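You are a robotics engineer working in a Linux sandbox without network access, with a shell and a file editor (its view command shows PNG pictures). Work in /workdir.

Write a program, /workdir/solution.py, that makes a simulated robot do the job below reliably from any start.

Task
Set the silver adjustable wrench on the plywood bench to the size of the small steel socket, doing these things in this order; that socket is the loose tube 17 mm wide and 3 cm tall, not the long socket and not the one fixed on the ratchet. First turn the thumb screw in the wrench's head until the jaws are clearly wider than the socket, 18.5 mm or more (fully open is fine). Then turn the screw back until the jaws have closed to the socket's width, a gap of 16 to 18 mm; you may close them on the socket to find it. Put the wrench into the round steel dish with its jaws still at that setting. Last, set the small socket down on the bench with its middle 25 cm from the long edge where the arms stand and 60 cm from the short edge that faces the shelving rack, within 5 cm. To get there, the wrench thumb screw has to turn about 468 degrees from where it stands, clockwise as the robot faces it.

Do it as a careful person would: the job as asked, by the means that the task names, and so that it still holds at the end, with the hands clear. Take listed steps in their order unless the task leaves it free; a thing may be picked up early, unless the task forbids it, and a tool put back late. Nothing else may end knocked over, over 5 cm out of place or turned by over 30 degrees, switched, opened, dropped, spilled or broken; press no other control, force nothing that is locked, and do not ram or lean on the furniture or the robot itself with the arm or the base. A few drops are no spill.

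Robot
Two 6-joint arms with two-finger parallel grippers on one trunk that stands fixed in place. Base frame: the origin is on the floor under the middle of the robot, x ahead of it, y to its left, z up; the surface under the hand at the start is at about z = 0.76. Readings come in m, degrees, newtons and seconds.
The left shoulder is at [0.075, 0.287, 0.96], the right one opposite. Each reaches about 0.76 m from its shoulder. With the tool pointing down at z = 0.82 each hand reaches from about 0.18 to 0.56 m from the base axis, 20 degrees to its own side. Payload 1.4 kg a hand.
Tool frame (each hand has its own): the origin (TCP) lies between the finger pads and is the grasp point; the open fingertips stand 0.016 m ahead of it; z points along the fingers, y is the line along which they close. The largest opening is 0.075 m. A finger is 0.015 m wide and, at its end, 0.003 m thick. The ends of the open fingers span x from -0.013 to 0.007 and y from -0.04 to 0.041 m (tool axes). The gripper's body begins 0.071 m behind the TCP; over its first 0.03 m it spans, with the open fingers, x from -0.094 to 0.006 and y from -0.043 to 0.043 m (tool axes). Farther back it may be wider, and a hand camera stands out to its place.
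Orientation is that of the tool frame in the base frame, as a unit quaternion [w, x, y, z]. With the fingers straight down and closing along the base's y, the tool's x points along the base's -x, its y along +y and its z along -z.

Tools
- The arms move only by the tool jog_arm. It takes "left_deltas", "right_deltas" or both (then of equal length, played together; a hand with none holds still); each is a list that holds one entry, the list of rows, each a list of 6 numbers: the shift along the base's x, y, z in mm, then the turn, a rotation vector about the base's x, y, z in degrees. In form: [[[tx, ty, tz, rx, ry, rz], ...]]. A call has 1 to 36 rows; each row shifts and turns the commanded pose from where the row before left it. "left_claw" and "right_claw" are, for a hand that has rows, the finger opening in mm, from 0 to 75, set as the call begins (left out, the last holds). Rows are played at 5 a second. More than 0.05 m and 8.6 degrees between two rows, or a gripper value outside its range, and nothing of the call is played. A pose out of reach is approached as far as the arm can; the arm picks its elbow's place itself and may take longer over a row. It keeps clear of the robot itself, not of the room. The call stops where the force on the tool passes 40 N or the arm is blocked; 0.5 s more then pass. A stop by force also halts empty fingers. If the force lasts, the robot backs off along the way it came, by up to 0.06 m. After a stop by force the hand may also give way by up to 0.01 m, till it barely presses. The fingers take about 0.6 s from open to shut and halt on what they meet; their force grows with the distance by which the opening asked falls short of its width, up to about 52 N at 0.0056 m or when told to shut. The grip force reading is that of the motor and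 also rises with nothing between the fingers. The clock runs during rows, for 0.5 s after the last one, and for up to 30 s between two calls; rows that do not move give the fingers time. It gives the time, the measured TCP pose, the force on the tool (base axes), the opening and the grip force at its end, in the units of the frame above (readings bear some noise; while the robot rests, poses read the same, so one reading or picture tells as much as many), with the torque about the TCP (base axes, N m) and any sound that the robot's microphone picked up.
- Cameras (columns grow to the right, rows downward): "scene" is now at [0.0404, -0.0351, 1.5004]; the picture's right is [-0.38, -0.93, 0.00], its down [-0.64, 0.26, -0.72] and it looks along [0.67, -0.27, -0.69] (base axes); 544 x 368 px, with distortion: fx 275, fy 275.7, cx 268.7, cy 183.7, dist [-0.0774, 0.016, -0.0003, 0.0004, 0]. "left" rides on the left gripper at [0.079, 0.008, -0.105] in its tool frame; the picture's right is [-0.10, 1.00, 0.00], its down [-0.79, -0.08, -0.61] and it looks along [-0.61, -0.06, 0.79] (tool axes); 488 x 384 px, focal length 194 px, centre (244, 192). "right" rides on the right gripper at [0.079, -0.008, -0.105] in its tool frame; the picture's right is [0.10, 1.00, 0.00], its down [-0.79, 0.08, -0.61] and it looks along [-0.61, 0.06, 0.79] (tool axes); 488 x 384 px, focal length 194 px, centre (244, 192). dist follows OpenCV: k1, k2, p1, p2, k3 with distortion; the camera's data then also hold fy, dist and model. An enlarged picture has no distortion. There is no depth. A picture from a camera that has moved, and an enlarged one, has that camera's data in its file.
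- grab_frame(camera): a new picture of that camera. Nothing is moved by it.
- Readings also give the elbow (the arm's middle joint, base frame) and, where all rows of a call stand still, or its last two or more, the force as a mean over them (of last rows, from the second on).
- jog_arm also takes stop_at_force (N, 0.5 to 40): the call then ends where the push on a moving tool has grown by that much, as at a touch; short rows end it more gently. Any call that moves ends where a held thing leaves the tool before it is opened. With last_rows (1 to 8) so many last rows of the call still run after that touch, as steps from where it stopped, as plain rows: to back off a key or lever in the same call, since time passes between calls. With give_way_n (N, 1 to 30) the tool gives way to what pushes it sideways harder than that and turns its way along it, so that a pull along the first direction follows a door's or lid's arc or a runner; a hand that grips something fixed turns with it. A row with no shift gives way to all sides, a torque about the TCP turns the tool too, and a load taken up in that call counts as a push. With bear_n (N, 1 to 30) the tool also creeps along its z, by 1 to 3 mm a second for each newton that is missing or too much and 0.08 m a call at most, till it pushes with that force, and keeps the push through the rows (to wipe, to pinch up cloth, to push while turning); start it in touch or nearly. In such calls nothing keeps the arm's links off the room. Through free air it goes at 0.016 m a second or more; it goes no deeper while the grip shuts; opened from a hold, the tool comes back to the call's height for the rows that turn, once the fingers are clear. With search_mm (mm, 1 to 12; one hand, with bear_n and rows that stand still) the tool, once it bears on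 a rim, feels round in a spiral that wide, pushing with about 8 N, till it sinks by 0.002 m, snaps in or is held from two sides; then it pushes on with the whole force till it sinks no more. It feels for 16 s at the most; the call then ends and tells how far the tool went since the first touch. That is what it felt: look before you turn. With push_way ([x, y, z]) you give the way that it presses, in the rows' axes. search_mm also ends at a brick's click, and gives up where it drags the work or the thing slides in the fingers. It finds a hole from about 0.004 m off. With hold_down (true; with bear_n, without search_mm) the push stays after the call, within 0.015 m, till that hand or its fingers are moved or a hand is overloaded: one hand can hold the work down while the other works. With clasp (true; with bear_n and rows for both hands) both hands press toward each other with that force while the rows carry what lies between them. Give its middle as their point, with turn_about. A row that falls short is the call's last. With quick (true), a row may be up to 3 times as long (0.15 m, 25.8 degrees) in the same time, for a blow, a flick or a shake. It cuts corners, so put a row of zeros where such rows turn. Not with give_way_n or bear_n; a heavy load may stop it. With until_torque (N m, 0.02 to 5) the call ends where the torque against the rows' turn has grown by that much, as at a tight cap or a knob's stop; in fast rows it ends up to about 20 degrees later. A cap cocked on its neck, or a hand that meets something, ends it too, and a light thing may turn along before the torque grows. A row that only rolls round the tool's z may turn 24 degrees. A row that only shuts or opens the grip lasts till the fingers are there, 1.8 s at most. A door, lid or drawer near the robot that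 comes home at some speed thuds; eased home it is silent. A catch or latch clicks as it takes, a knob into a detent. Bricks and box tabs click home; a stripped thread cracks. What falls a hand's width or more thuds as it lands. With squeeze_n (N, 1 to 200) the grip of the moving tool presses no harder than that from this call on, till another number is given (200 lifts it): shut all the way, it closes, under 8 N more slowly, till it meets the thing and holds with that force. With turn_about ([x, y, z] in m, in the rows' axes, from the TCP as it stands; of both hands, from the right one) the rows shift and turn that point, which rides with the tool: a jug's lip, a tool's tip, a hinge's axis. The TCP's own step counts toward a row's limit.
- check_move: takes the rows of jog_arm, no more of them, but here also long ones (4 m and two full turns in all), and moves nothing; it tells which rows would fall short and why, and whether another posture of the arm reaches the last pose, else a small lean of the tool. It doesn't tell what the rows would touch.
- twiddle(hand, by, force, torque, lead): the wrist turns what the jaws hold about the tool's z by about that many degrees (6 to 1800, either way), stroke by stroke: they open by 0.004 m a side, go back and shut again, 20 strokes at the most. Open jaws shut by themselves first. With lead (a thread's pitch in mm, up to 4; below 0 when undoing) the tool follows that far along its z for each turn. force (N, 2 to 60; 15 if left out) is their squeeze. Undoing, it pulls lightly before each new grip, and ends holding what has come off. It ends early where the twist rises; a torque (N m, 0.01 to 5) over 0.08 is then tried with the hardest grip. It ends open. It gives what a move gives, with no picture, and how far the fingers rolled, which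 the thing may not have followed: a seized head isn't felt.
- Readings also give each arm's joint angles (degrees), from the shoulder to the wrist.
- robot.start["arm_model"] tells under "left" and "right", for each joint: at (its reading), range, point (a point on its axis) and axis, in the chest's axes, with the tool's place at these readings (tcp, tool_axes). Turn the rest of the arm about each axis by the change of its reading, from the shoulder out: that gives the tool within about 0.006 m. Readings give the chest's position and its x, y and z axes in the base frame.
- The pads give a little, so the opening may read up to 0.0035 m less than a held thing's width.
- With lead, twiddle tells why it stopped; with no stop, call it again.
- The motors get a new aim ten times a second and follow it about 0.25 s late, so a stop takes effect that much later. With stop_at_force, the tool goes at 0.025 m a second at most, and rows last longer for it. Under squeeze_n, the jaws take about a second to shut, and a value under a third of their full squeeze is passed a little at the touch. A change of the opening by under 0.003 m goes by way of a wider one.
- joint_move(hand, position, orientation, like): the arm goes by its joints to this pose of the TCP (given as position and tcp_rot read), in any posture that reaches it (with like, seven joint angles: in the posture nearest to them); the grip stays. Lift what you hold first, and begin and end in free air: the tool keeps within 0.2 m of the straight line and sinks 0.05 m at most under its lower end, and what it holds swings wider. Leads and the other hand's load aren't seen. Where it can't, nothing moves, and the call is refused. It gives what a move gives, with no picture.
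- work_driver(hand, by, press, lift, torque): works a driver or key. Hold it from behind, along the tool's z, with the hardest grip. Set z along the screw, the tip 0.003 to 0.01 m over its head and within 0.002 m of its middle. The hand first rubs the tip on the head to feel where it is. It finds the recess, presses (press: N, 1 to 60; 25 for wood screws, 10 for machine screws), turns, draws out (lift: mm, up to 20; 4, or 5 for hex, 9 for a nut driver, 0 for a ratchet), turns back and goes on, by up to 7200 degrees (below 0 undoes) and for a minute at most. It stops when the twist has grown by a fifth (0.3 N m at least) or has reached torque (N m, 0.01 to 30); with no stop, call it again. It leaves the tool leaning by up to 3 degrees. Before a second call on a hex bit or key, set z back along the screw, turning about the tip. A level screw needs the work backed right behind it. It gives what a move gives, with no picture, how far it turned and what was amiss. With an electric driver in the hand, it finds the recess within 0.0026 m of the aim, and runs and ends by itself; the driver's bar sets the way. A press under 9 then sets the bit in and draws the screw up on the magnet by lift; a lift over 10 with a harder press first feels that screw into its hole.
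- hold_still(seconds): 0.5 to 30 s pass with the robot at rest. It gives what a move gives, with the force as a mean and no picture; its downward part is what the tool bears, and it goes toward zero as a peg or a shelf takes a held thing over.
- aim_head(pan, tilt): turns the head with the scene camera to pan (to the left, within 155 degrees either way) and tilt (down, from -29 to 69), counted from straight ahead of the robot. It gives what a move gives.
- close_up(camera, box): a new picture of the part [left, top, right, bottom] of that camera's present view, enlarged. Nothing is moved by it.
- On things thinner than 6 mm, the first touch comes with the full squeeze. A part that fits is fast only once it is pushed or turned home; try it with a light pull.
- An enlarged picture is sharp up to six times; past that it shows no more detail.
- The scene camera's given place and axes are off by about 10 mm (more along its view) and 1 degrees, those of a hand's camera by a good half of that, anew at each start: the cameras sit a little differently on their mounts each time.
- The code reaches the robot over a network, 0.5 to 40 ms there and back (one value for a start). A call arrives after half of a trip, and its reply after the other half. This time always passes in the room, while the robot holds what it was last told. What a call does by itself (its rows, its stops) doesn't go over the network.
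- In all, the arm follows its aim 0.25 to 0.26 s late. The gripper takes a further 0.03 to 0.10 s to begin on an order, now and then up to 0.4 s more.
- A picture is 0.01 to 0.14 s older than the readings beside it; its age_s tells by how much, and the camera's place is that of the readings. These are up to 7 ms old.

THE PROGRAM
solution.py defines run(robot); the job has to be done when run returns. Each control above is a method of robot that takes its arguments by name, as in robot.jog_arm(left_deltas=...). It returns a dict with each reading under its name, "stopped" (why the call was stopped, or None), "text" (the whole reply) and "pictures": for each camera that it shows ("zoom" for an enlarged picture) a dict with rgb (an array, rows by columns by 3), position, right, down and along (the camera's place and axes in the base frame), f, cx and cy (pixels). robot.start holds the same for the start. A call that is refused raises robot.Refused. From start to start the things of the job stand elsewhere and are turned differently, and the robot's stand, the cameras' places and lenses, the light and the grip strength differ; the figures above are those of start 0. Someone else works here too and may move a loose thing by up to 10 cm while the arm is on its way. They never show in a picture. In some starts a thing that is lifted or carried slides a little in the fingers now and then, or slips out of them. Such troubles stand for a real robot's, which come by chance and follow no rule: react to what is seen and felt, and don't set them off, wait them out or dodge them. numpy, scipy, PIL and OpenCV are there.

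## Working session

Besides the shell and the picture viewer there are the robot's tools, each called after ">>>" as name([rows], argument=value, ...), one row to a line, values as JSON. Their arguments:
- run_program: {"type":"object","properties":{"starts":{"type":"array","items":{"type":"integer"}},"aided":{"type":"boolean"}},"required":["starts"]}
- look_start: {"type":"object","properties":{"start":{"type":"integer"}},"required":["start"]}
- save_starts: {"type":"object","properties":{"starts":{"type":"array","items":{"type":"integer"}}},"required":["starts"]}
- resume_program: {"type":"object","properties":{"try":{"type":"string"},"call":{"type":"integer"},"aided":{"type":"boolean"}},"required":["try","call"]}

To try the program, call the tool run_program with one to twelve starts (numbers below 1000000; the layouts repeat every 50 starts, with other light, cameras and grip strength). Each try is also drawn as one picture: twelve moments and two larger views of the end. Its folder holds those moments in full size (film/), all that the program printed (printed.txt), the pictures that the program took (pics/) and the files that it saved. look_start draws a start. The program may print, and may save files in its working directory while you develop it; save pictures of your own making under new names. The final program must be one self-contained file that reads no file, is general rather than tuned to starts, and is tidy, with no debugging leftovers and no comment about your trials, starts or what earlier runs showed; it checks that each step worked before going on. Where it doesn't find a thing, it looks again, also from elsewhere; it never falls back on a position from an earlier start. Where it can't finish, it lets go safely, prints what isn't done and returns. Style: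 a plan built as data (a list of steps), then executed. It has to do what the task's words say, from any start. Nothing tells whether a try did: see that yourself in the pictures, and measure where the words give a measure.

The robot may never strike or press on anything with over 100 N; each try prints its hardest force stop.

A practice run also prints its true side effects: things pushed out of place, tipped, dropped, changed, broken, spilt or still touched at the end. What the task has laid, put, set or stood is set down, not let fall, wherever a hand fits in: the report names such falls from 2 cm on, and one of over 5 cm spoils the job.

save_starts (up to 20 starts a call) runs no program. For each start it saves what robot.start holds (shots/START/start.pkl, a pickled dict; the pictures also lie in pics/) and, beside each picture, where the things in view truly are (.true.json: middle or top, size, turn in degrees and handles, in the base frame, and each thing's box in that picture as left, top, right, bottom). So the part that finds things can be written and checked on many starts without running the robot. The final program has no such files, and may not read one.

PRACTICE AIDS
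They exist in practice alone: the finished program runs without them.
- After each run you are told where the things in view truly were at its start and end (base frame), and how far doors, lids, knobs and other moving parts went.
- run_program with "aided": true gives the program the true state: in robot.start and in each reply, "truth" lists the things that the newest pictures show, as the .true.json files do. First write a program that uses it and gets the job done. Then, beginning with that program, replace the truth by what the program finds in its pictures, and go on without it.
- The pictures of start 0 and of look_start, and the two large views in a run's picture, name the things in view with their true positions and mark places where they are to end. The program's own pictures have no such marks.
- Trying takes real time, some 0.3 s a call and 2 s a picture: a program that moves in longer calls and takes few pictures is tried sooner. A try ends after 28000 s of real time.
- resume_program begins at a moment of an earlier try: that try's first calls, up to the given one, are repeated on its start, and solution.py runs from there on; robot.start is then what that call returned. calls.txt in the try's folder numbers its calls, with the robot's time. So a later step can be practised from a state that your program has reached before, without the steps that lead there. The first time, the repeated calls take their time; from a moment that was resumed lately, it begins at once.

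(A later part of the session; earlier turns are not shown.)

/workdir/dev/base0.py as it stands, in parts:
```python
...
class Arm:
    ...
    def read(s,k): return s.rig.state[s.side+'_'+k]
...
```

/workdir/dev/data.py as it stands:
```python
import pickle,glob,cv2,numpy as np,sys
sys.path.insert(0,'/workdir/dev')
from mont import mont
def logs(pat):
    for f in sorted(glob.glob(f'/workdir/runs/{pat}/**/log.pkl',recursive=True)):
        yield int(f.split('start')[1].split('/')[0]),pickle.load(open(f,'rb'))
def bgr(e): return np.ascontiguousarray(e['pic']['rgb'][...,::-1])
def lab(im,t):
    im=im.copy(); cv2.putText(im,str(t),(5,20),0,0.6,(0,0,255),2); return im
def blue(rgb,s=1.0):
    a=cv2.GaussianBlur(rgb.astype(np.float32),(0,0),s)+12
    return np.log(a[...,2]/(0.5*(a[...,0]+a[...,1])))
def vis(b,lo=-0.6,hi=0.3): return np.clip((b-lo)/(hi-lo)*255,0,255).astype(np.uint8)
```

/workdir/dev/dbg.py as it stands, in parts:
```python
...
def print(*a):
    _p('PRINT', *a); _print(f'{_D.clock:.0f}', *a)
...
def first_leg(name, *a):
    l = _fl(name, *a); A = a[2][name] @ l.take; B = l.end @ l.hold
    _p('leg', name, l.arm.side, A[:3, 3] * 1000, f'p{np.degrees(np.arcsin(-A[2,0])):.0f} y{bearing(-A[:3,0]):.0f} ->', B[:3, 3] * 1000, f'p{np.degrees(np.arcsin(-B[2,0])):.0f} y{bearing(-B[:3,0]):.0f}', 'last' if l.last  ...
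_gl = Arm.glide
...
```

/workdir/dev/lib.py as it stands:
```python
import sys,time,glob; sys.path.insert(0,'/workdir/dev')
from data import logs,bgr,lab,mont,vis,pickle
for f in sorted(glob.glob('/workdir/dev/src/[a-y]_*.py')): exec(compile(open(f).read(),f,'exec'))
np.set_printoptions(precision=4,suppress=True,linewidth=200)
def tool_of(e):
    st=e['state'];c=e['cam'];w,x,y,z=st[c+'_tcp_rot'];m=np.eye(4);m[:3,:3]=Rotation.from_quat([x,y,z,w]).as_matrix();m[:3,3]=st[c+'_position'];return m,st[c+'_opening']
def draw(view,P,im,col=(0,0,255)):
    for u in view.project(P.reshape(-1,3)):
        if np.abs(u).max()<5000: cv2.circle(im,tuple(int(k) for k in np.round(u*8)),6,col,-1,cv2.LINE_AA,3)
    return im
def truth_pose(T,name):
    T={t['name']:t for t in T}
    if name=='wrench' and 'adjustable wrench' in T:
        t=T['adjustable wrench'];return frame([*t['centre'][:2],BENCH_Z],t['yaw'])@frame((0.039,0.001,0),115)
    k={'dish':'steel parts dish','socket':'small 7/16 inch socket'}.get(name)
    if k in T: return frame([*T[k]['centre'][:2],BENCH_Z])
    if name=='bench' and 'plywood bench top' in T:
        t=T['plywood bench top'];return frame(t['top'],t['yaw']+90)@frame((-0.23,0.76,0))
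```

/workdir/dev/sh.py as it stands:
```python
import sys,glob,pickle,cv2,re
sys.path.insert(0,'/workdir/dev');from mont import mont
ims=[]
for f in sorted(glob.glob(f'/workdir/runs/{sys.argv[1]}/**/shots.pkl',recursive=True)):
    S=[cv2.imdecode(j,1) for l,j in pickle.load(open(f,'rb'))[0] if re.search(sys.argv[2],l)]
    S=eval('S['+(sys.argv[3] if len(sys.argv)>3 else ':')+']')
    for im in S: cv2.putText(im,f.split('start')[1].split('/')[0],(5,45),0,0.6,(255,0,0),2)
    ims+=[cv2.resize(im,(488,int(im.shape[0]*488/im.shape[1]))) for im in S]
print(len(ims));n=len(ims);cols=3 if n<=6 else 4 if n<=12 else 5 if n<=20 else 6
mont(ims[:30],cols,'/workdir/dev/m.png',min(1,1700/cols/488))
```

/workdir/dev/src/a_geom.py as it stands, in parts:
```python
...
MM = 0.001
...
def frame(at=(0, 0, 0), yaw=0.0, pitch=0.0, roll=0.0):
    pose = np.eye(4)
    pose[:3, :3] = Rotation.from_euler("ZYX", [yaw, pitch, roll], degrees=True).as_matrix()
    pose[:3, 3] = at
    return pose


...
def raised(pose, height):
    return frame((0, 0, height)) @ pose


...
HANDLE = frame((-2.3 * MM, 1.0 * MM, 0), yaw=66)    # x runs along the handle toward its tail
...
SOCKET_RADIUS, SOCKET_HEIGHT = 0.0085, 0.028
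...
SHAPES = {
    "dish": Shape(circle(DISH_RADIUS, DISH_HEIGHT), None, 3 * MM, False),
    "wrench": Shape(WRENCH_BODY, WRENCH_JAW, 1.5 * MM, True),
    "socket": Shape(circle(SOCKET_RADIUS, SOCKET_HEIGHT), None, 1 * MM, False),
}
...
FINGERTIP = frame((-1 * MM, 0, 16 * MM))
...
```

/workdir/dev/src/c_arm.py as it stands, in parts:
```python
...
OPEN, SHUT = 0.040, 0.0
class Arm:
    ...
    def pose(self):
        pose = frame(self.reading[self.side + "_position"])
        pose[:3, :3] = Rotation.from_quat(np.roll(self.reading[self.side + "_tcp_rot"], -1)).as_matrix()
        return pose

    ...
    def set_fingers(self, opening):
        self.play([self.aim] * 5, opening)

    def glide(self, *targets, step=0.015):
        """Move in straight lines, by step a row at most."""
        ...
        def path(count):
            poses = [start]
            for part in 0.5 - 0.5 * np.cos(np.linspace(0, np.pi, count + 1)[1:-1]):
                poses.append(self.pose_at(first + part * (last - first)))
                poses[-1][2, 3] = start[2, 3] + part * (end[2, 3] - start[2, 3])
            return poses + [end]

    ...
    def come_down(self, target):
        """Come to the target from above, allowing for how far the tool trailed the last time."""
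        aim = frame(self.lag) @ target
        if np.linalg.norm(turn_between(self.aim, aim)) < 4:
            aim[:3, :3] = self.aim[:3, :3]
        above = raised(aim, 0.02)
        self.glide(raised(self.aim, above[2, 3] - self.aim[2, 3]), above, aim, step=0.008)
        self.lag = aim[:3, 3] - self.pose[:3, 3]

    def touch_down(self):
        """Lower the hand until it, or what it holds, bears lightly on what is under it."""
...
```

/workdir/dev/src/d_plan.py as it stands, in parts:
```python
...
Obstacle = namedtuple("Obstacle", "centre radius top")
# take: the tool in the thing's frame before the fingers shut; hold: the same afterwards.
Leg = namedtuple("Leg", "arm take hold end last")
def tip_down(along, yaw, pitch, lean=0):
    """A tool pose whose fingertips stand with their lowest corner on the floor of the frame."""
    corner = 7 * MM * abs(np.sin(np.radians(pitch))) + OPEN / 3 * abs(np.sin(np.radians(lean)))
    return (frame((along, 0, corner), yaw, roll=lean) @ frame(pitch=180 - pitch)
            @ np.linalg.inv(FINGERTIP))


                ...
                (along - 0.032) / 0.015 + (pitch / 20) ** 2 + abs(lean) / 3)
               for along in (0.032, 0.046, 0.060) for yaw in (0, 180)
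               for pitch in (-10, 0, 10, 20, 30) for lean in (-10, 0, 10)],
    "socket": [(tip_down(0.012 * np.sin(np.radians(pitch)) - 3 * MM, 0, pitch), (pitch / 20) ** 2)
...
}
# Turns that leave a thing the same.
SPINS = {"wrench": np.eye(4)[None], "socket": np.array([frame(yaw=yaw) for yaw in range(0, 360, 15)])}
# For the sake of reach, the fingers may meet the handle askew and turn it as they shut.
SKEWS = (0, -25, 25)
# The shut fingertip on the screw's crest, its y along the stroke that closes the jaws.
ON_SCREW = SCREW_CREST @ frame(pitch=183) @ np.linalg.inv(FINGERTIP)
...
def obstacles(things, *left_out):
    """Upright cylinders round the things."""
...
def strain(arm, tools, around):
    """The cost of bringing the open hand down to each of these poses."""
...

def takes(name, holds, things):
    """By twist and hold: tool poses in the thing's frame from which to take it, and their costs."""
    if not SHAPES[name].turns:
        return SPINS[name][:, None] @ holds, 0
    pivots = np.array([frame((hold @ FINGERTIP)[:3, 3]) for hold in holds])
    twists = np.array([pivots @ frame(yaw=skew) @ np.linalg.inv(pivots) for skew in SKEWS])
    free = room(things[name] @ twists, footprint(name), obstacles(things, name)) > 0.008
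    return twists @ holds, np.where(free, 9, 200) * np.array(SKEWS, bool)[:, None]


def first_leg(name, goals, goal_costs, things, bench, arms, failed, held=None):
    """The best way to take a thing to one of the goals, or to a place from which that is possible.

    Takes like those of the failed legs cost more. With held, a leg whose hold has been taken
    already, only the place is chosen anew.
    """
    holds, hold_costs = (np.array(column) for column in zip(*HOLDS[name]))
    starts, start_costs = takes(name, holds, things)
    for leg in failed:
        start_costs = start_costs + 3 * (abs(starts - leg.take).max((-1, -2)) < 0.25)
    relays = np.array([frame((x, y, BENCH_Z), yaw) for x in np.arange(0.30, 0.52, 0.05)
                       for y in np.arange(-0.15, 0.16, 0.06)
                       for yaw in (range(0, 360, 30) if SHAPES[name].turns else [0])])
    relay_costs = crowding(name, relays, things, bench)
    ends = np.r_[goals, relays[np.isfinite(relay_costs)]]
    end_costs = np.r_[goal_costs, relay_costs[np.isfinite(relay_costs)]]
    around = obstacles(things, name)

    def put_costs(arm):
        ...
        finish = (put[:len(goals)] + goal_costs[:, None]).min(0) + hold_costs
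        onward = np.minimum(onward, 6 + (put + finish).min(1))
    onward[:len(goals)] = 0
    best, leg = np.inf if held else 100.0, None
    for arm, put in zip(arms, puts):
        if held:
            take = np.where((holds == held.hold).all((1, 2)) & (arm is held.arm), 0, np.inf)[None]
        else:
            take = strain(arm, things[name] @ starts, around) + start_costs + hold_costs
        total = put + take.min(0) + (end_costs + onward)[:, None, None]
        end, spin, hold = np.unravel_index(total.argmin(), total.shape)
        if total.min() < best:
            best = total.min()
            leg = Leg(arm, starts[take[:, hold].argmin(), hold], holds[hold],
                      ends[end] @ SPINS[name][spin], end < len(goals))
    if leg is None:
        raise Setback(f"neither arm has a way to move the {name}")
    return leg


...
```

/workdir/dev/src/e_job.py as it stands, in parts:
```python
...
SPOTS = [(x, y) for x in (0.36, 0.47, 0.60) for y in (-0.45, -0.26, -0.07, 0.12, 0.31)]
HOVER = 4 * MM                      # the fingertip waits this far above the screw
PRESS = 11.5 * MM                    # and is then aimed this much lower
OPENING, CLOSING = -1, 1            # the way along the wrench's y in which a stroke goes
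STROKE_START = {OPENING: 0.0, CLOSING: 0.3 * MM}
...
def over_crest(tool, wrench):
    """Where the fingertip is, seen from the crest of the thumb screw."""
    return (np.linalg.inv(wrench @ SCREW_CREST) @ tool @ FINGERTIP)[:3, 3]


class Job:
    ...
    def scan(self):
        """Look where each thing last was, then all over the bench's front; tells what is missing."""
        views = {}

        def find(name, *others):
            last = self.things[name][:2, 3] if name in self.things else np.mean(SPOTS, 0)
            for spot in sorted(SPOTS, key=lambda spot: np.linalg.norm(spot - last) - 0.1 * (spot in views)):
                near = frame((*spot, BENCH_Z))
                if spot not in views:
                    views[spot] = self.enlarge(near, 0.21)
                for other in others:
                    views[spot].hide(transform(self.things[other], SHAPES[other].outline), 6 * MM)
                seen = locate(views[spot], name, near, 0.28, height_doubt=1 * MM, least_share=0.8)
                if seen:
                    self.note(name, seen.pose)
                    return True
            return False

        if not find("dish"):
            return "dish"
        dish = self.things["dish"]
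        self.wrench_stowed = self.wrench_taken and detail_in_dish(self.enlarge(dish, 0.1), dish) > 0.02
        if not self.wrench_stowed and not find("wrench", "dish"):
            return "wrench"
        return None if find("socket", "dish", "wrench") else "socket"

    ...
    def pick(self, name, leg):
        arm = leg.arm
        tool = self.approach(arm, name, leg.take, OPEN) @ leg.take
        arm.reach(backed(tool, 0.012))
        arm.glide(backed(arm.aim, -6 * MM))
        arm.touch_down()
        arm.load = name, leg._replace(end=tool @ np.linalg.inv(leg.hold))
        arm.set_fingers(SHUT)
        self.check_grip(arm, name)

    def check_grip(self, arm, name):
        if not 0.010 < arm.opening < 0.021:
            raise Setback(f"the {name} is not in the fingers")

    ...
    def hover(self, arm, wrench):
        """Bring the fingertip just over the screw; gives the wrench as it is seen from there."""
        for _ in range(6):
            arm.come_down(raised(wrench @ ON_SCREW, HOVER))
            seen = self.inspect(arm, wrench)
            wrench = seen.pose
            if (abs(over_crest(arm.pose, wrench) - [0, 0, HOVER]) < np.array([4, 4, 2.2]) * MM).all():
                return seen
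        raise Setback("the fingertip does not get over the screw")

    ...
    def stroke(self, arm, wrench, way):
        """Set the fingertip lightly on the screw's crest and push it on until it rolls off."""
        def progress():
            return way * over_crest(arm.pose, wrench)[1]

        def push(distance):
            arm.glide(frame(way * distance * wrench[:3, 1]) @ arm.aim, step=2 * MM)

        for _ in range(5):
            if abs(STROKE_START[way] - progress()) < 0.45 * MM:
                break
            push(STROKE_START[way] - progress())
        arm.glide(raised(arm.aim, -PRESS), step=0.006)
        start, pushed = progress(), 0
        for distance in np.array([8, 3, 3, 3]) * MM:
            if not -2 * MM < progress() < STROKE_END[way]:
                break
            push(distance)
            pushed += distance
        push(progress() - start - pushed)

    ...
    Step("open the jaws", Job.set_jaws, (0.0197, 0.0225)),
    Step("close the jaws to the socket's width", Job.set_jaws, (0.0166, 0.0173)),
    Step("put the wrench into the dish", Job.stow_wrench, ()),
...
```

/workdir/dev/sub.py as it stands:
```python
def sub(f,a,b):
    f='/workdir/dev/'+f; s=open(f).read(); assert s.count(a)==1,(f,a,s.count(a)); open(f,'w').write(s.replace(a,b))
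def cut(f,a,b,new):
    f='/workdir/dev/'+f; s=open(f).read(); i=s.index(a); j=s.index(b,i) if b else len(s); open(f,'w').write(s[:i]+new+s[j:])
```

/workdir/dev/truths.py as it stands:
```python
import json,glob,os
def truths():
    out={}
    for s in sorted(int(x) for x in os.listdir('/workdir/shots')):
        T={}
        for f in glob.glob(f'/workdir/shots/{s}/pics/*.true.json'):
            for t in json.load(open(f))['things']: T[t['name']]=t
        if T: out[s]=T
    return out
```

>>> run_program(starts=[122,153,155,193,209,221,233,246], aided=true)

```text
start 122: the program ran to its end; ended at 360 s after 318 calls; force stops 0; side effects: none; picture: runs/017_start122/film.png
truly, at the start (base frame, m): adjustable wrench middle [0.455, 0.079, 0.765], turned -45.0 degrees; steel parts dish middle [0.458, -0.186, 0.781], turned -73.0 degrees; small 7/16 inch socket middle [0.334, -0.119, 0.774], turned 74.0 degrees; plywood bench top top [0.5, 0.06, 0.76], turned -90.0 degrees
truly, at the end (base frame, m): adjustable wrench middle [0.484, -0.188, 0.795], turned 175.0 degrees; steel parts dish middle [0.458, -0.186, 0.781], turned -73.0 degrees; small 7/16 inch socket middle [0.515, 0.218, 0.774], turned 75.0 degrees; plywood bench top top [0.5, 0.06, 0.76], turned -90.0 degrees; wrench sliding jaw middle [0.428, -0.197, 0.781], slid to 0.0175 (shut 0.0, open 0.022)
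truly, parts that move: wrench thumb screw turns from 0 (shut) to 2276 (open) degrees: 1657.1 at the start, 1655.2 to 2128.5 on the way, 1852.9 at the end; wrench sliding jaw slides from 0 (shut) to 22 (open) mm: 15.7 at the start, 15.6 to 20.1 on the way, 17.5 at the end; hose connector release collar slides from 0 (shut) to 4 (open) mm: -0 at the start, -0 to -0 on the way, -0 at the end; pipe repair clamp sprung half turns from 0 (shut) to 60 (open) degrees: 16.4 at the start, 16.4 to 16.4 on the way, 16.4 at the end
360 Done.

start 153: the program ran to its end; ended at 324 s after 277 calls; force stops 0; side effects: none; picture: runs/017_start153/film.png
truly, at the start (base frame, m): adjustable wrench middle [0.517, 0.086, 0.765], turned -134.0 degrees; steel parts dish middle [0.624, -0.176, 0.781], turned 150.0 degrees; small 7/16 inch socket middle [0.482, -0.144, 0.774], turned -88.0 degrees; plywood bench top top [0.55, 0.06, 0.76], turned -90.0 degrees
truly, at the end (base frame, m): adjustable wrench middle [0.663, -0.17, 0.797], turned -163.0 degrees; steel parts dish middle [0.624, -0.176, 0.781], turned 150.0 degrees; small 7/16 inch socket middle [0.571, 0.212, 0.774], turned -28.0 degrees; plywood bench top top [0.55, 0.06, 0.76], turned -90.0 degrees
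truly, parts that move: wrench thumb screw turns from 0 (shut) to 2276 (open) degrees: 1657.1 at the start, 1657.1 to 2109.6 on the way, 1832.5 at the end; wrench sliding jaw slides from 0 (shut) to 22 (open) mm: 15.7 at the start, 15.6 to 19.9 on the way, 17.3 at the end; hose connector release collar slides from 0 (shut) to 4 (open) mm: -0 at the start, -0 to -0 on the way, -0 at the end; red supply valve lever turns from 0 (shut) to 90 (open) degrees: 0 at the start, 0 to 0 on the way, 0 at the end; blue bleed cock turns from 0 (shut) to 90 (open) degrees: 0 at the start, 0 to 0 on the way, 0 at the end; pipe repair clamp sprung half turns from 0 (shut) to 60 (open) degrees: 16.4 at the start, 16.4 to 16.4 on the way, 16.4 at the end; ratchet square drive turns from 0 (shut) to 360 (open) degrees: -0 at the start, -0 to -0 on the way, -0 at the end
323 Done.

start 155: the program ran to its end; ended at 48 s after 41 calls; force stops 0; side effects: none; picture: runs/017_start155/film.png
truly, at the start (base frame, m): adjustable wrench middle [0.622, 0.029, 0.765], turned -72.0 degrees; steel parts dish middle [0.451, -0.19, 0.781], turned -45.0 degrees; small 7/16 inch socket middle [0.51, -0.021, 0.774], turned -61.0 degrees; plywood bench top top [0.55, 0.06, 0.76], turned -90.0 degrees
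truly, at the end (base frame, m): wrench thumb screw middle [0.695, 0.03, 0.765], turned to 1657.1 degrees (shut 0.0, open 2276.0); adjustable wrench middle [0.661, 0.049, 0.765], turned -30.0 degrees; steel parts dish middle [0.451, -0.19, 0.781], turned -45.0 degrees; small 7/16 inch socket middle [0.51, -0.021, 0.774], turned -61.0 degrees; plywood bench top top [0.55, 0.06, 0.76], turned -90.0 degrees
truly, parts that move: wrench thumb screw turns from 0 (shut) to 2276 (open) degrees: 1657.1 at the start, 1657.1 to 1657.1 on the way, 1657.1 at the end; hose connector release collar slides from 0 (shut) to 4 (open) mm: -0 at the start, -0 to -0 on the way, -0 at the end; wrench sliding jaw slides from 0 (shut) to 22 (open) mm: 15.7 at the start, 15.6 to 15.7 on the way, 15.6 at the end
32 Setback while trying to open the jaws: the wrench is not in the fingers
41 Setback while trying to open the jaws: neither arm has a way to move the wrench
41 Setback while trying to open the jaws: neither arm has a way to move the wrench
41 Setback while trying to open the jaws: neither arm has a way to move the wrench
41 Setback while trying to open the jaws: neither arm has a way to move the wrench
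41 Setback while trying to open the jaws: neither arm has a way to move the wrench
41 Setback while trying to open the jaws: neither arm has a way to move the wrench
41 Setback while trying to open the jaws: neither arm has a way to move the wrench
41 Not done: open the jaws; close the jaws to the socket's width; put the wrench into the dish; set the socket down at its place; take the hands away

start 193: the program ran to its end; ended at 284 s after 244 calls; force stops 0; side effects: none; picture: runs/017_start193/film.png
truly, at the start (base frame, m): adjustable wrench middle [0.521, 0.061, 0.765], turned -133.0 degrees; steel parts dish middle [0.353, -0.098, 0.781], turned 82.0 degrees; small 7/16 inch socket middle [0.536, -0.077, 0.774], turned -52.0 degrees; plywood bench top top [0.5, 0.01, 0.76], turned -90.0 degrees; wrench sliding jaw middle [0.491, 0.011, 0.766], slid to 0.0157 (shut 0.0, open 0.022)
truly, at the end (base frame, m): wrench thumb screw middle [0.352, -0.085, 0.785], turned to 1832.1 degrees (shut 0.0, open 2276.0); adjustable wrench middle [0.35, -0.123, 0.794], turned 85.0 degrees; steel parts dish middle [0.353, -0.098, 0.781], turned 82.0 degrees; small 7/16 inch socket middle [0.515, 0.152, 0.774], turned -10.0 degrees; plywood bench top top [0.5, 0.01, 0.76], turned -90.0 degrees
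truly, parts that move: wrench sliding jaw slides from 0 (shut) to 22 (open) mm: 15.7 at the start, 15.6 to 20 on the way, 17.3 at the end; wrench thumb screw turns from 0 (shut) to 2276 (open) degrees: 1657.1 at the start, 1657.1 to 2122.7 on the way, 1832.1 at the end; hose connector release collar slides from 0 (shut) to 4 (open) mm: -0 at the start, -0 to -0 on the way, -0 at the end; ratchet square drive turns from 0 (shut) to 360 (open) degrees: -0 at the start, -0 to -0 on the way, -0 at the end
284 Done.

start 209: the program ran to its end; ended at 305 s after 265 calls; force stops 0; side effects: none; picture: runs/017_start209/film.png
truly, at the start (base frame, m): adjustable wrench middle [0.586, 0.056, 0.765], turned -85.0 degrees; steel parts dish middle [0.632, -0.227, 0.781], turned -115.0 degrees; small 7/16 inch socket middle [0.383, -0.165, 0.774], turned -73.0 degrees; plywood bench top top [0.55, 0.01, 0.76], turned -90.0 degrees
truly, at the end (base frame, m): adjustable wrench middle [0.663, -0.218, 0.796], turned -159.0 degrees; steel parts dish middle [0.632, -0.227, 0.781], turned -115.0 degrees; small 7/16 inch socket middle [0.549, 0.172, 0.774], turned 2.0 degrees; plywood bench top top [0.55, 0.01, 0.76], turned -90.0 degrees
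truly, parts that move: wrench thumb screw turns from 0 (shut) to 2276 (open) degrees: 1657.1 at the start, 1657.1 to 2117.4 on the way, 1838.6 at the end; wrench sliding jaw slides from 0 (shut) to 22 (open) mm: 15.7 at the start, 15.6 to 20 on the way, 17.4 at the end; hose connector release collar slides from 0 (shut) to 4 (open) mm: -0 at the start, -0 to -0 on the way, -0 at the end; red supply valve lever turns from 0 (shut) to 90 (open) degrees: 0 at the start, 0 to 0 on the way, 0 at the end; blue bleed cock turns from 0 (shut) to 90 (open) degrees: 0 at the start, 0 to 0 on the way, 0 at the end
305 Done.

start 221: the program ran to its end; ended at 336 s after 291 calls; force stops 0; side effects: none; picture: runs/017_start221/film.png
truly, at the start (base frame, m): adjustable wrench middle [0.568, 0.062, 0.765], turned -63.0 degrees; steel parts dish middle [0.385, -0.089, 0.781], turned 71.0 degrees; small 7/16 inch socket middle [0.395, 0.075, 0.774], turned -66.0 degrees; plywood bench top top [0.55, 0.06, 0.76], turned -90.0 degrees
truly, at the end (base frame, m): wrench thumb screw middle [0.37, -0.084, 0.785], turned to 1834.1 degrees (shut 0.0, open 2276.0); adjustable wrench middle [0.398, -0.11, 0.794], turned 136.0 degrees; steel parts dish middle [0.385, -0.089, 0.781], turned 71.0 degrees; small 7/16 inch socket middle [0.544, 0.207, 0.774], turned 23.0 degrees; plywood bench top top [0.55, 0.06, 0.76], turned -90.0 degrees
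truly, parts that move: wrench thumb screw turns from 0 (shut) to 2276 (open) degrees: 1657.1 at the start, 1657.1 to 2155.8 on the way, 1834.1 at the end; wrench sliding jaw slides from 0 (shut) to 22 (open) mm: 15.7 at the start, 15.6 to 20.4 on the way, 17.3 at the end; hose connector release collar slides from 0 (shut) to 4 (open) mm: -0 at the start, -0 to -0 on the way, -0 at the end
336 Done.

start 233: the program ran to its end; ended at 439 s after 401 calls; force stops 0; side effects: none; picture: runs/017_start233/film.png
truly, at the start (base frame, m): adjustable wrench middle [0.477, 0.077, 0.765], turned -151.0 degrees; steel parts dish middle [0.575, -0.118, 0.781], turned 90.0 degrees; small 7/16 inch socket middle [0.477, -0.048, 0.774], turned 160.0 degrees; plywood bench top top [0.55, 0.01, 0.76], turned -90.0 degrees; wrench sliding jaw middle [0.433, 0.039, 0.766], slid to 0.0157 (shut 0.0, open 0.022)
truly, at the end (base frame, m): wrench thumb screw middle [0.56, -0.121, 0.785], turned to 1819.2 degrees (shut 0.0, open 2276.0); adjustable wrench middle [0.596, -0.109, 0.794], turned -163.0 degrees; steel parts dish middle [0.575, -0.118, 0.781], turned 90.0 degrees; small 7/16 inch socket middle [0.557, 0.166, 0.774], turned -169.0 degrees; plywood bench top top [0.55, 0.01, 0.76], turned -90.0 degrees
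truly, parts that move: wrench sliding jaw slides from 0 (shut) to 22 (open) mm: 15.7 at the start, 15.7 to 19.9 on the way, 17.2 at the end; wrench thumb screw turns from 0 (shut) to 2276 (open) degrees: 1657.1 at the start, 1657.1 to 2111.9 on the way, 1819.2 at the end; hose connector release collar slides from 0 (shut) to 4 (open) mm: -0 at the start, -0 to -0 on the way, -0 at the end; red supply valve lever turns from 0 (shut) to 90 (open) degrees: 0 at the start, 0 to 0 on the way, 0 at the end; ratchet square drive turns from 0 (shut) to 360 (open) degrees: -0 at the start, -0 to -0 on the way, -0 at the end
74 Setback while trying to open the jaws: the fingertip does not get over the screw
122 Setback while trying to open the jaws: the fingertip does not get over the screw
161 Setback while trying to open the jaws: the fingertip does not get over the screw
439 Done.

start 246: the program ran to its end; ended at 300 s after 257 calls; force stops 0; side effects: none; picture: runs/017_start246/film.png
truly, at the start (base frame, m): adjustable wrench middle [0.566, -0.005, 0.765], turned -74.0 degrees; steel parts dish middle [0.561, -0.219, 0.781], turned 107.0 degrees; small 7/16 inch socket middle [0.311, -0.129, 0.774], turned 68.0 degrees; plywood bench top top [0.5, 0.01, 0.76], turned -90.0 degrees
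truly, at the end (base frame, m): wrench thumb screw middle [0.544, -0.227, 0.785], turned to 1797.7 degrees (shut 0.0, open 2276.0); adjustable wrench middle [0.581, -0.221, 0.794], turned -172.0 degrees; steel parts dish middle [0.561, -0.219, 0.781], turned 107.0 degrees; small 7/16 inch socket middle [0.511, 0.15, 0.774], turned 99.0 degrees; plywood bench top top [0.5, 0.01, 0.76], turned -90.0 degrees
truly, parts that move: wrench thumb screw turns from 0 (shut) to 2276 (open) degrees: 1657.1 at the start, 1657 to 2186.2 on the way, 1797.7 at the end; wrench sliding jaw slides from 0 (shut) to 22 (open) mm: 15.7 at the start, 15.6 to 20.6 on the way, 17 at the end; hose connector release collar slides from 0 (shut) to 4 (open) mm: -0 at the start, -0 to -0 on the way, -0 at the end; red supply valve lever turns from 0 (shut) to 90 (open) degrees: 0 at the start, 0 to 0 on the way, 0 at the end; blue bleed cock turns from 0 (shut) to 90 (open) degrees: 0 at the start, 0 to 0 on the way, 0 at the end
300 Done.
```

```bash
cd /workdir; head -20 runs/017_start155/log.txt | cut -c1-200; grep -h detail runs/017_*/log.txt | awk '{printf "%s:%s ", $1,$4}'; echo; grep -e down -e stroke -e feel -e PRINT runs/017_start233/log.txt | head -40 | cut -c1-150; python3 dev/sh.py 017_start155 'look'
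```

```text
   2.5 #2 fingers to 0.06 0.0603 at [306.8 136.2 994.7] aim [-0.1 -0.2  0. ]
   2.5 #3 fingers left True [-0.3 -0.3  3.2]
   5.3 #5 fingers to 0.06 0.06 at [ 294.4 -156.3  993.4] aim [-0.1  0.   0. ]
   5.3 #6 fingers right True [ 4.4 -6.4  8.1]
  15.8 #13 scan dish 1.00 1.00 [ 466.5 -181.5  760.1] err [15.5  8.5  0.1] 
  15.8 #13 scan wrench 1.00 0.88 [649.2   2.7 760.3] err [14.2 10.4  0.3] yaw 0.8 gap 15.51 true 15.65
  15.8 #13 scan socket 1.00 1.00 [525.8 -11.7 760. ] err [15.8  9.3 -0. ] 
  15.8 #14 detail 0.0015
  15.8 #14 leg wrench left [618.7  62.9 779. ] p29 y-51 -> [394.3  13.5 779. ] p29 y-85 last SKEW
  23.6 #16 look wrench 0.51 0.93 [642.4 -21.5 777.1] err [  7.4 -13.7  17.1] yaw 3.8 
  26.2 #19 look wrench 0.78 0.95 [638.6 -22.4 776.4] err [  3.6 -14.6  16.4] yaw 4.0 gap 16.41 true 15.65
  30.1 #24 touch 29.6>34.7 25.6>33.0 21.6>32.5 [-2.0, 2.0, 3.4]
  32.0 #25 fingers to 0.0 0.0 at [603.9  35.8 793.6] aim [ -3.8   1.7 -12. ]
  32.0 #25 PRINT Setback while trying to open the jaws: the wrench is not in the fingers
  40.6 #28 scan dish 1.00 0.97 [ 459.4 -205.5  760.1] err [  8.4 -15.5   0.1] 
  40.6 #29 scan wrench 1.00 0.88 [702.5  17.1 760. ] err [  7.2 -13.3   0. ] yaw 1.3 gap 15.70 true 15.65
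  40.6 #29 scan socket 1.00 1.00 [519.1 -35.8 760. ] err [  9.1 -14.8  -0. ] 
  40.6 #29 PRINT Setback while trying to open the jaws: neither arm has a way to move the wrench
  40.6 #30 scan dish 1.00 0.97 [ 459.4 -205.5  760.1] err [  8.4 -15.5   0.1] 
  40.6 #31 scan wrench 1.00 0.89 [702.5  17.1 760. ] err [  7.2 -13.3   0. ] yaw 1.3 gap 15.67 true 15.65
16.6:0.0014 323.9:0.0661 323.9:0.0659 360.2:0.0654 15.9:0.0014 253.5:0.0361 253.5:0.0369 291.8:0.0367 323.4:0.0377 15.8:0.0015 16.7:0.0014 247.0:0.0718 247.0:0.0746 283.9:0.0709 16.2:0.0012 266.0:0.0372 266.0:0.0378 304.9:0.0362 16.0:0.0014 300.3:0.0821 300.3:0.0822 335.8:0.0814 16.2:0.0014 392.2:0.0482 392.2:0.0470 439.0:0.0459 16.3:0.0011 262.8:0.0550 262.8:0.0554 300.1:0.0561 
  33.7 #31 feel left [ 2.1  0.3 -3.3]
  36.1 #32    down miss [-0.  -0.9  0.5] lag [ 0.   0.9 -0.5] [6.2, -4.2, -0.3]
  44.8 #42   stroke -1 p12 hover [ 0.6 -1.4  3.8] 3 land [ 4.1  1.3 -0.5] Fz 1.4 y [1.8 2.9 3.4 9.2 7.1] turn [ 0.  2. 14. 16. 49. 49.]
  47.1 #43    down miss [-0.9  1.  -0.9] lag [ 0.9 -0.1  0.5] [-1.7, 2.1, -0.3]
  54.3 #51   stroke -1 p12 hover [-0.8  1.9  3.3] 2 land [ 1.4  0.6 -0.8] Fz 3.4 y [2.  3.9 9.  7.5] turn [-0.  9. 29. 63. 63.]
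  56.6 #52    down miss [ 0.9 -0.7  2. ] lag [ 0.1  0.6 -1.6] [2.0, -2.2, 0.7]
  61.9 #58   stroke -1 p12 hover [0.7 1.3 5.7] 1 land [ 2.5  0.9 -0.7] Fz 1.0 y [1.8 4.2 3. ] turn [ 0.  2. 23. 23.]
  64.0 #59    down miss [-1.4  0.1 -2.8] lag [1.5 0.5 1.2] [1.0, -2.2, 0.6]
  66.1 #61    down miss [ 1.8 -1.   3.1] lag [-0.4  1.6 -1.9] [2.1, -1.3, 1.1]
  68.2 #63    down miss [-1.   1.5 -2.6] lag [0.6 0.1 0.7] [4.3, -3.5, -0.2]
  70.3 #65    down miss [ 2.  -1.6  3.8] lag [-1.4  1.7 -3. ] [7.3, -4.8, 1.1]
  72.2 #67    down miss [-1.9  2.1 -3.4] lag [ 0.5 -0.4  0.3] [10.7, -6.4, 1.2]
  74.4 #69    down miss [ 3.4 -1.2  6.4] lag [-2.8  0.8 -6. ] [3.4, -3.5, 1.7]
  74.4 #70 PRINT Setback while trying to open the jaws: the fingertip does not get over the screw
  98.3 #91 feel left [-0.5 -0.1  0.8]
 100.6 #92    down miss [-3.6  1.8 -2.8] lag [ 0.8 -1.1 -3.2] [8.0, -5.2, 2.2]
 102.7 #94    down miss [ 2.2 -1.9  0.5] lag [-1.4  0.9 -3.7] [-6.0, 4.8, 1.0]
 109.0 #101   stroke -1 p12 hover [ 3.8 -0.7  4.6] 1 land [ 5.  -0.  -0.2] Fz 4.9 y [2.3 2.5 6.6 4.3] turn [-0.  0.  2. 47. 48.]
 111.2 #102    down miss [-3.5  1.1 -2.8] lag [ 2.1 -0.3 -1. ] [6.4, -5.2, 2.7]
 113.2 #104    down miss [ 3.7 -1.9  4.4] lag [-1.6  1.6 -5.3] [0.4, 0.4, 1.6]
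 115.3 #106    down miss [-2.2  1.9 -3.1] lag [ 0.6 -0.3 -2.2] [9.6, -7.2, 3.0]
 117.4 #108    down miss [ 3.7 -1.9  3.9] lag [-3.1  1.6 -6.1] [0.2, -0.6, 2.0]
 119.4 #110    down miss [-5.2  4.2 -3.8] lag [ 2.1 -2.6 -2.4] [4.0, -3.2, 3.3]
 121.5 #112    down miss [ 3.9 -2.5  2.3] lag [-1.8 -0.1 -4.7] [-3.9, 2.3, 1.1]
 121.5 #113 PRINT Setback while trying to open the jaws: the fingertip does not get over the screw
 148.8 #138 feel left [ 0.   0.  -0.1]
 151.1 #139    down miss [-2.7  1.3 -3.2] lag [ 1.  -1.4 -1.4] [6.8, -3.7, 1.8]
 153.1 #141    down miss [ 3.5 -2.2  2.8] lag [-2.5  0.8 -4.2] [-0.7, 0.1, 2.2]
 155.2 #143    down miss [-3.7  1.9 -3.7] lag [ 1.2 -1.  -0.5] [4.6, -4.1, 1.4]
 157.3 #145    down miss [ 2.6 -2.8  2.5] lag [-1.4  1.7 -3. ] [6.0, -3.8, 1.1]
 159.4 #147    down miss [-3.1  2.6 -3.7] lag [ 1.7 -0.9  0.7] [7.2, -5.3, 1.6]
 161.4 #149    down miss [ 3.1 -2.5  3.6] lag [-1.4  1.6 -2.9] [0.9, -0.8, 1.9]
 161.4 #150 PRINT Setback while trying to open the jaws: the fingertip does not get over the screw
 184.2 #169 feel left [ 0.2  0.  -0.3]
 186.5 #170    down miss [-2.9  1.9 -3.6] lag [ 1.5 -0.3  0.6] [-1.5, -0.5, 2.0]
 188.6 #172    down miss [ 2.6 -2.5  3.3] lag [-1.   2.2 -2.7] [4.3, -3.3, 1.3]
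 190.7 #174    down miss [-1.2  0.9 -3.9] lag [0.1 1.3 1.2] [3.3, -2.9, 1.7]
 192.7 #176    down miss [ 0.4 -0.3  1.9] lag [-0.2  1.6 -0.7] [-1.5, 1.3, 0.9]
 199.2 #183   stroke -1 p12 hover [ 0.4 -0.5  6. ] 1 land [ 2.2 -0.  -0.8] Fz 2.4 y [2.9 3.3 5.9 4.7] turn [-1. -0.  1. 29. 45.]
 201.3 #184    down miss [-1.1 -0.3 -3.4] lag [0.9 1.9 2.7] [7.5, -5.6, 0.3]
2
```

View /workdir/runs/017_start155/film.png

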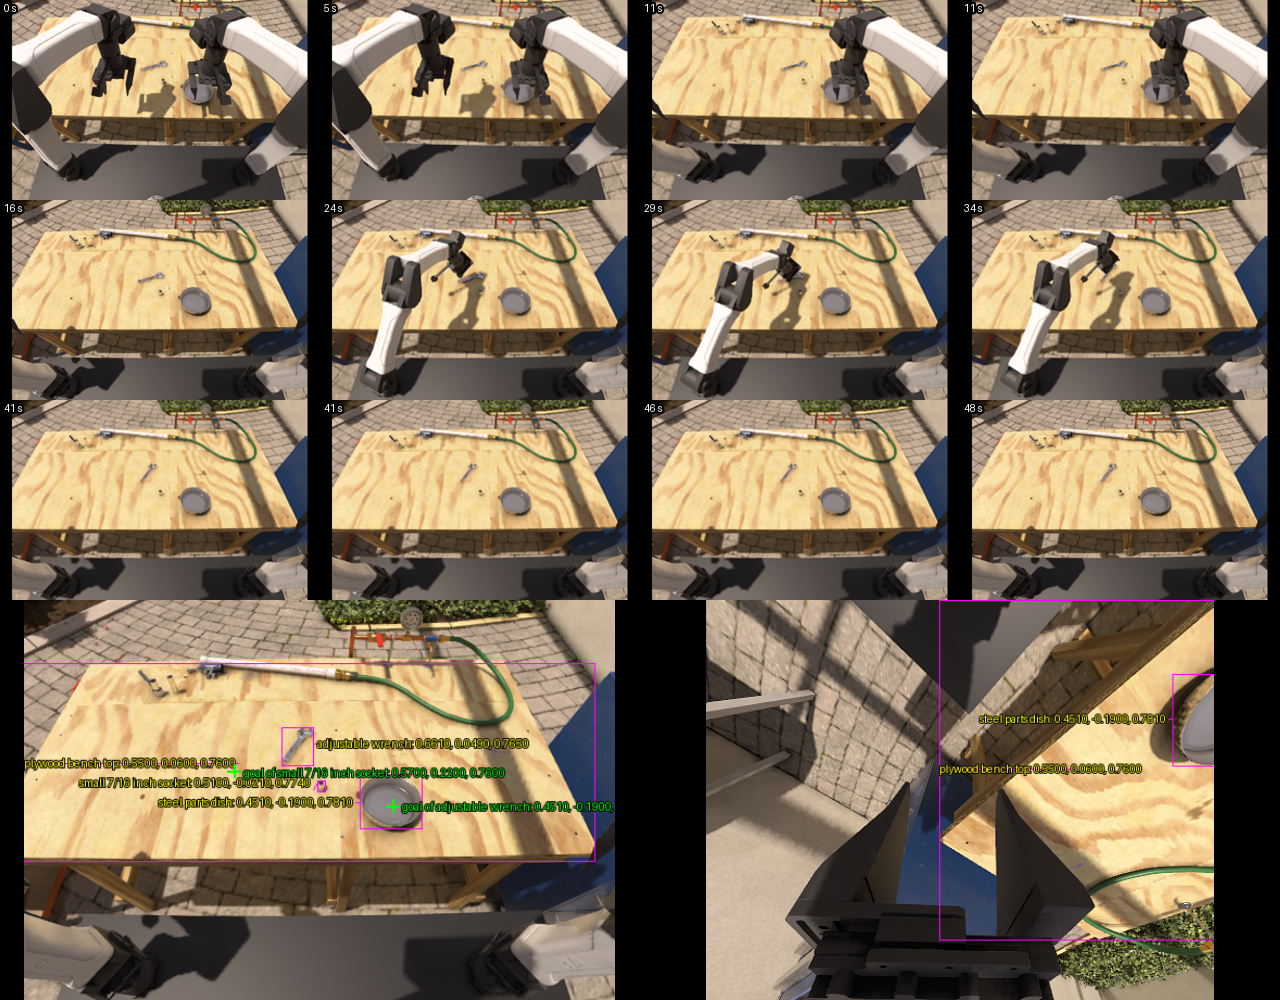

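View /workdir/dev/m.png

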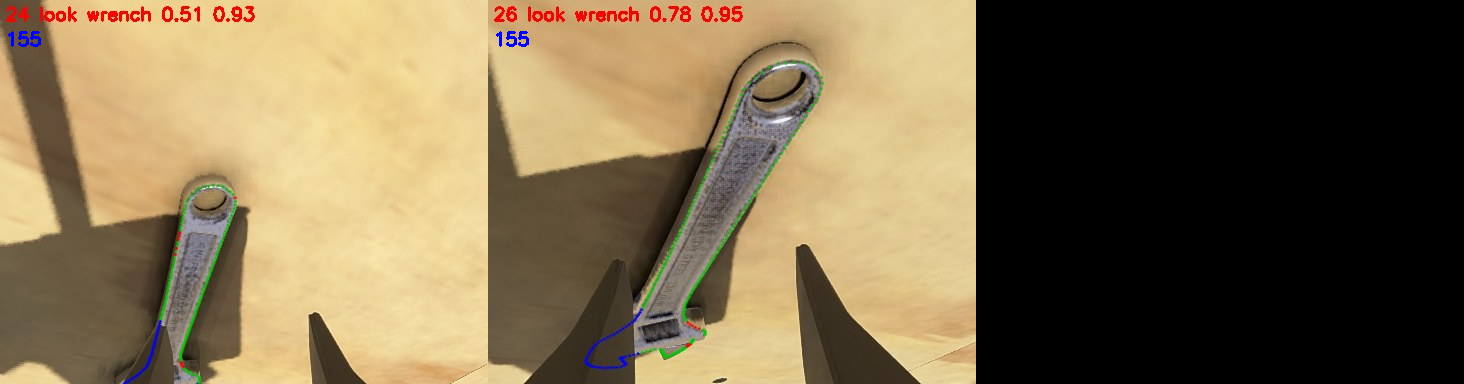

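```bash
cd /workdir; cat > dev/gaps.sh <<'EOF'
for f in runs/$1/log.txt; do echo -n "$(echo $f | sed 's/.*start//; s/\/.*//') "; grep inspect $f | grep gap | awk '{e=$(NF-2)-$NF; s+=e; n++; if(n==1||e<a)a=e; if(n==1||e>b)b=e} END{if(n)printf "n %d err %+.2f (%+.2f %+.2f) end meas %.2f true %.2f", n, s/n, a, b, $(NF-2), $NF; print ""}'; done
EOF
bash dev/gaps.sh '017_*'
cat > /tmp/e.py <<'EOF'
import sys; sys.path.insert(0,'/workdir/dev')
from sub import sub,cut
B='src/b_vision.py';C='src/c_arm.py';D='src/d_plan.py';E='src/e_job.py'
sub(C,"self.lag = aim[:3, 3] - self.pose[:3, 3]","self.lag += (target[:3, 3] - self.pose[:3, 3]) / 2")
sub(C,"allowing for how far the tool trailed the last time.","allowing for how far the tool has been trailing.")
sub(E,"""HOVER = 4 * MM                      # the fingertip waits this far above the screw
PRESS = 11.5 * MM                     # and is then aimed this much lower
""".replace('11.5 * MM                     #','11.5 * MM                    #'),"""HOVER = 4.5 * MM                    # the fingertip waits this far above the screw's crest
PRESS = 7.5 * MM                    # and is then aimed this far below it
""")
sub(E,"np.array([4, 4, 2.2]) * MM","np.array([4, 4, 2.7]) * MM")
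sub(E,"""        for _ in range(6):
            arm.come_down""","""        for _ in range(8):
            arm.come_down""")
sub(E,"arm.glide(raised(arm.aim, -PRESS), step=0.006)","arm.glide(raised(arm.aim, -over_crest(arm.pose, wrench)[2] - PRESS), step=0.006)")
sub(E,"dish) > 0.02","dish) > 0.01")
sub(E,"""        arm.set_fingers(SHUT)
        self.check_grip(arm, name)
""","""        arm.set_fingers(GRIP_WIDTH[name] + 4 * MM)
        arm.touch_down()
        arm.set_fingers(SHUT)
        self.check_grip(arm, name)
""")
sub(E,"if not 0.010 < arm.opening < 0.021:","if abs(arm.opening - GRIP_WIDTH[name]) > 4.5 * MM:")
sub(D,"# Turns that leave a thing the same.","""GRIP_WIDTH = {"wrench": 14.5 * MM, "socket": 2 * SOCKET_RADIUS}
# Turns that leave a thing the same.""")
EOF
python3 /tmp/e.py; grep -h "fingers to 0.0 " runs/01[67]_*/log.txt | awk '{print $6}' | sort | uniq -c | tr '\n' ' '; grep -n "PRESS\|HOVER" dev/src/e_job.py
```

```text
122 n 50 err -0.29 (-0.43 -0.15) end meas 17.22 true 17.50
153 n 21 err -0.12 (-0.29 -0.02) end meas 17.22 true 17.31
155 
193 n 20 err -0.17 (-0.32 -0.04) end meas 17.21 true 17.30
209 n 27 err -0.15 (-0.27 +0.01) end meas 17.27 true 17.36
221 n 20 err -0.14 (-0.29 +0.01) end meas 17.25 true 17.32
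233 n 59 err -0.17 (-0.40 +0.11) end meas 17.13 true 17.18
246 n 22 err -0.29 (-0.55 -0.01) end meas 16.65 true 16.98
      1 0.0       2 0.0139       2 0.014       5 0.0141       5 0.0142       8 0.0143       8 0.0144       1 0.0145       3 0.0146       2 0.0147       2 0.0149       1 0.0151       1 0.0152       2 0.0159       4 0.016       3 0.0161       3 0.0162       2 0.0164       2 0.0166 5:HOVER = 4.5 * MM                    # the fingertip waits this far above the screw's crest
6:PRESS = 7.5 * MM                    # and is then aimed this far below it
286:            arm.come_down(raised(wrench @ ON_SCREW, HOVER))
289:            if (abs(over_crest(arm.pose, wrench) - [0, 0, HOVER]) < np.array([4, 4, 2.7]) * MM).all():
319:        arm.glide(raised(arm.aim, -over_crest(arm.pose, wrench)[2] - PRESS), step=0.006)
```

```bash
cd /workdir; cat > dev/t12.py <<'EOF'
exec(open('/workdir/dev/lib.py').read())
from truths import truths
T=truths()
class Rb: pass
res=[]
for s in (0,3,5,9,21,46,43,39,2):
    t=T[s]
    rb=Rb();rb.start=pickle.load(open(f'/workdir/shots/{s}/start.pkl','rb'))
    job=Job(rb);th={n:truth_pose(t.values(),n) for n in SHAPES}
    row=[s]
    for leans,SKEWS in (((0,),(0,)),((-10,0,10),(0,)),((0,),(0,-15,15)),((0,),(0,-25,25)),((0,),(0,-35,35)),((-10,0,10),(0,-25,25))):
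        holds=np.array([HANDLE@tip_down(a,y,p,l) for a in (0.032,0.046,0.06) for y in (0,180) for p in (-10,0,10,20,30) for l in leans]);m=-9
        for dx in np.arange(-0.05,0.151,0.01):
            T2={k:frame((dx,0,0))@p for k,p in th.items()}
            st,c=takes('wrench',holds,T2)
            if any(np.isfinite(strain(a,T2['wrench']@st,obstacles(T2,'wrench'))).any() for a in job.arms): m=dx*100
        row.append(m)
    res.append(row)
np.set_printoptions(precision=0);print(np.array(res))
EOF
python3 dev/t12.py
```

```text
[[ 0.  2.  6.  4.  5.  6.  8.]
 [ 3.  4.  9.  7.  9. 10. 12.]
 [ 5. -3.  0. -2. -1.  0.  1.]
 [ 9. -1.  3.  1.  2.  3.  5.]
 [21.  5.  8.  6.  7.  7.  8.]
 [46.  1.  4.  2.  3.  4.  5.]
 [43.  4.  7.  5.  7.  8. 11.]
 [39. 14. 15. 15. 15. 15. 15.]
 [ 2. 15. 15. 15. 15. 15. 15.]]
```

```bash
cd /workdir; python3 - <<'EOF'
s=open('dev/t12.py').read()
s=s.replace("for leans,SKEWS in (((0,),(0,)),((-10,0,10),(0,)),((0,),(0,-15,15)),((0,),(0,-25,25)),((0,),(0,-35,35)),((-10,0,10),(0,-25,25))):",
"for leans,SKEWS,al,pm in (((0,),(0,),.06,36),((0,),(0,),.09,30),((0,),(0,),.09,36),((-10,0,10),(0,),.075,36),((-10,0,10),(0,),.09,36),((0,),(0,-25,25),.06,36),((0,),(0,-25,25),.09,36)):")
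s=s.replace("(0.032,0.046,0.06)","(0.032,0.046,0.06,al)").replace("(-10,0,10,20,30)","(-10,0,10,20,30,pm)")
open('dev/t12.py','w').write(s)
EOF
python3 dev/t12.py; grep -h "leg wrench" runs/01[3-7]_*/log.txt | awk '{print}' | grep -c .
```

```text
[[ 0.  4.  4.  5.  8.  9.  8.  9.]
 [ 3.  5.  4.  5. 10. 10. 11. 11.]
 [ 5. -1. -1.  0.  3.  4.  2.  4.]
 [ 9.  0.  0.  1.  5.  5.  4.  5.]
 [21.  7.  7.  9. 11. 12.  9. 11.]
 [46.  3.  3.  5.  7.  8.  6.  8.]
 [43.  5.  4.  5.  8.  8.  9.  9.]
 [39. 15. 15. 15. 15. 15. 15. 15.]
 [ 2. 15. 15. 15. 15. 15. 15. 15.]]
164
```

```bash
cd /workdir; cat > /tmp/e.py <<'EOF'
import sys; sys.path.insert(0,'/workdir/dev')
from sub import sub,cut
B='src/b_vision.py';C='src/c_arm.py';D='src/d_plan.py';E='src/e_job.py'
cut(D,'def takes(','def first_leg(','')
cut(D,'# For the sake of reach','# The shut fingertip','')
sub(D,"""    starts, start_costs = takes(name, holds, things)
    for leg in failed:
        start_costs = start_costs + 3 * (abs(starts - leg.take).max((-1, -2)) < 0.25)
""","""    takes = SPINS[name][:, None] @ holds
    take_costs = hold_costs + sum(3 * (abs(takes - leg.take).max((-1, -2)) < 0.25) for leg in failed)
""")
sub(D,"things[name] @ starts, around) + start_costs + hold_costs","things[name] @ takes, around) + take_costs")
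sub(D,"starts[take[:, hold]","takes[take[:, hold]")
sub(D,"# take: the tool in the thing's frame before the fingers shut; hold: the same afterwards.","# take is the hold, spun round a round thing to where the hand meets it.")
sub(D,"for along in (0.032, 0.046, 0.060) for","for along in (0.032, 0.046, 0.060, 0.076) for")
sub(D,"(-10, 0, 10, 20, 30) for lean","(-10, 0, 10, 20, 29, 36) for lean")
sub(E,"(0.0166, 0.0173)","(0.01655, 0.0172)")
sub('dbg.py',"'SKEW' if name == 'wrench' and abs(l.take - l.hold).max() > 0.01 else '')","f'lean {np.degrees(np.arcsin(A[2,1])):.0f} along {(np.linalg.inv(HANDLE) @ l.hold @ FINGERTIP)[0,3]*1000:.0f}' if name == 'wrench' else '')")
EOF
python3 /tmp/e.py; dev/build.sh
```

```text
1208 solution.py
```

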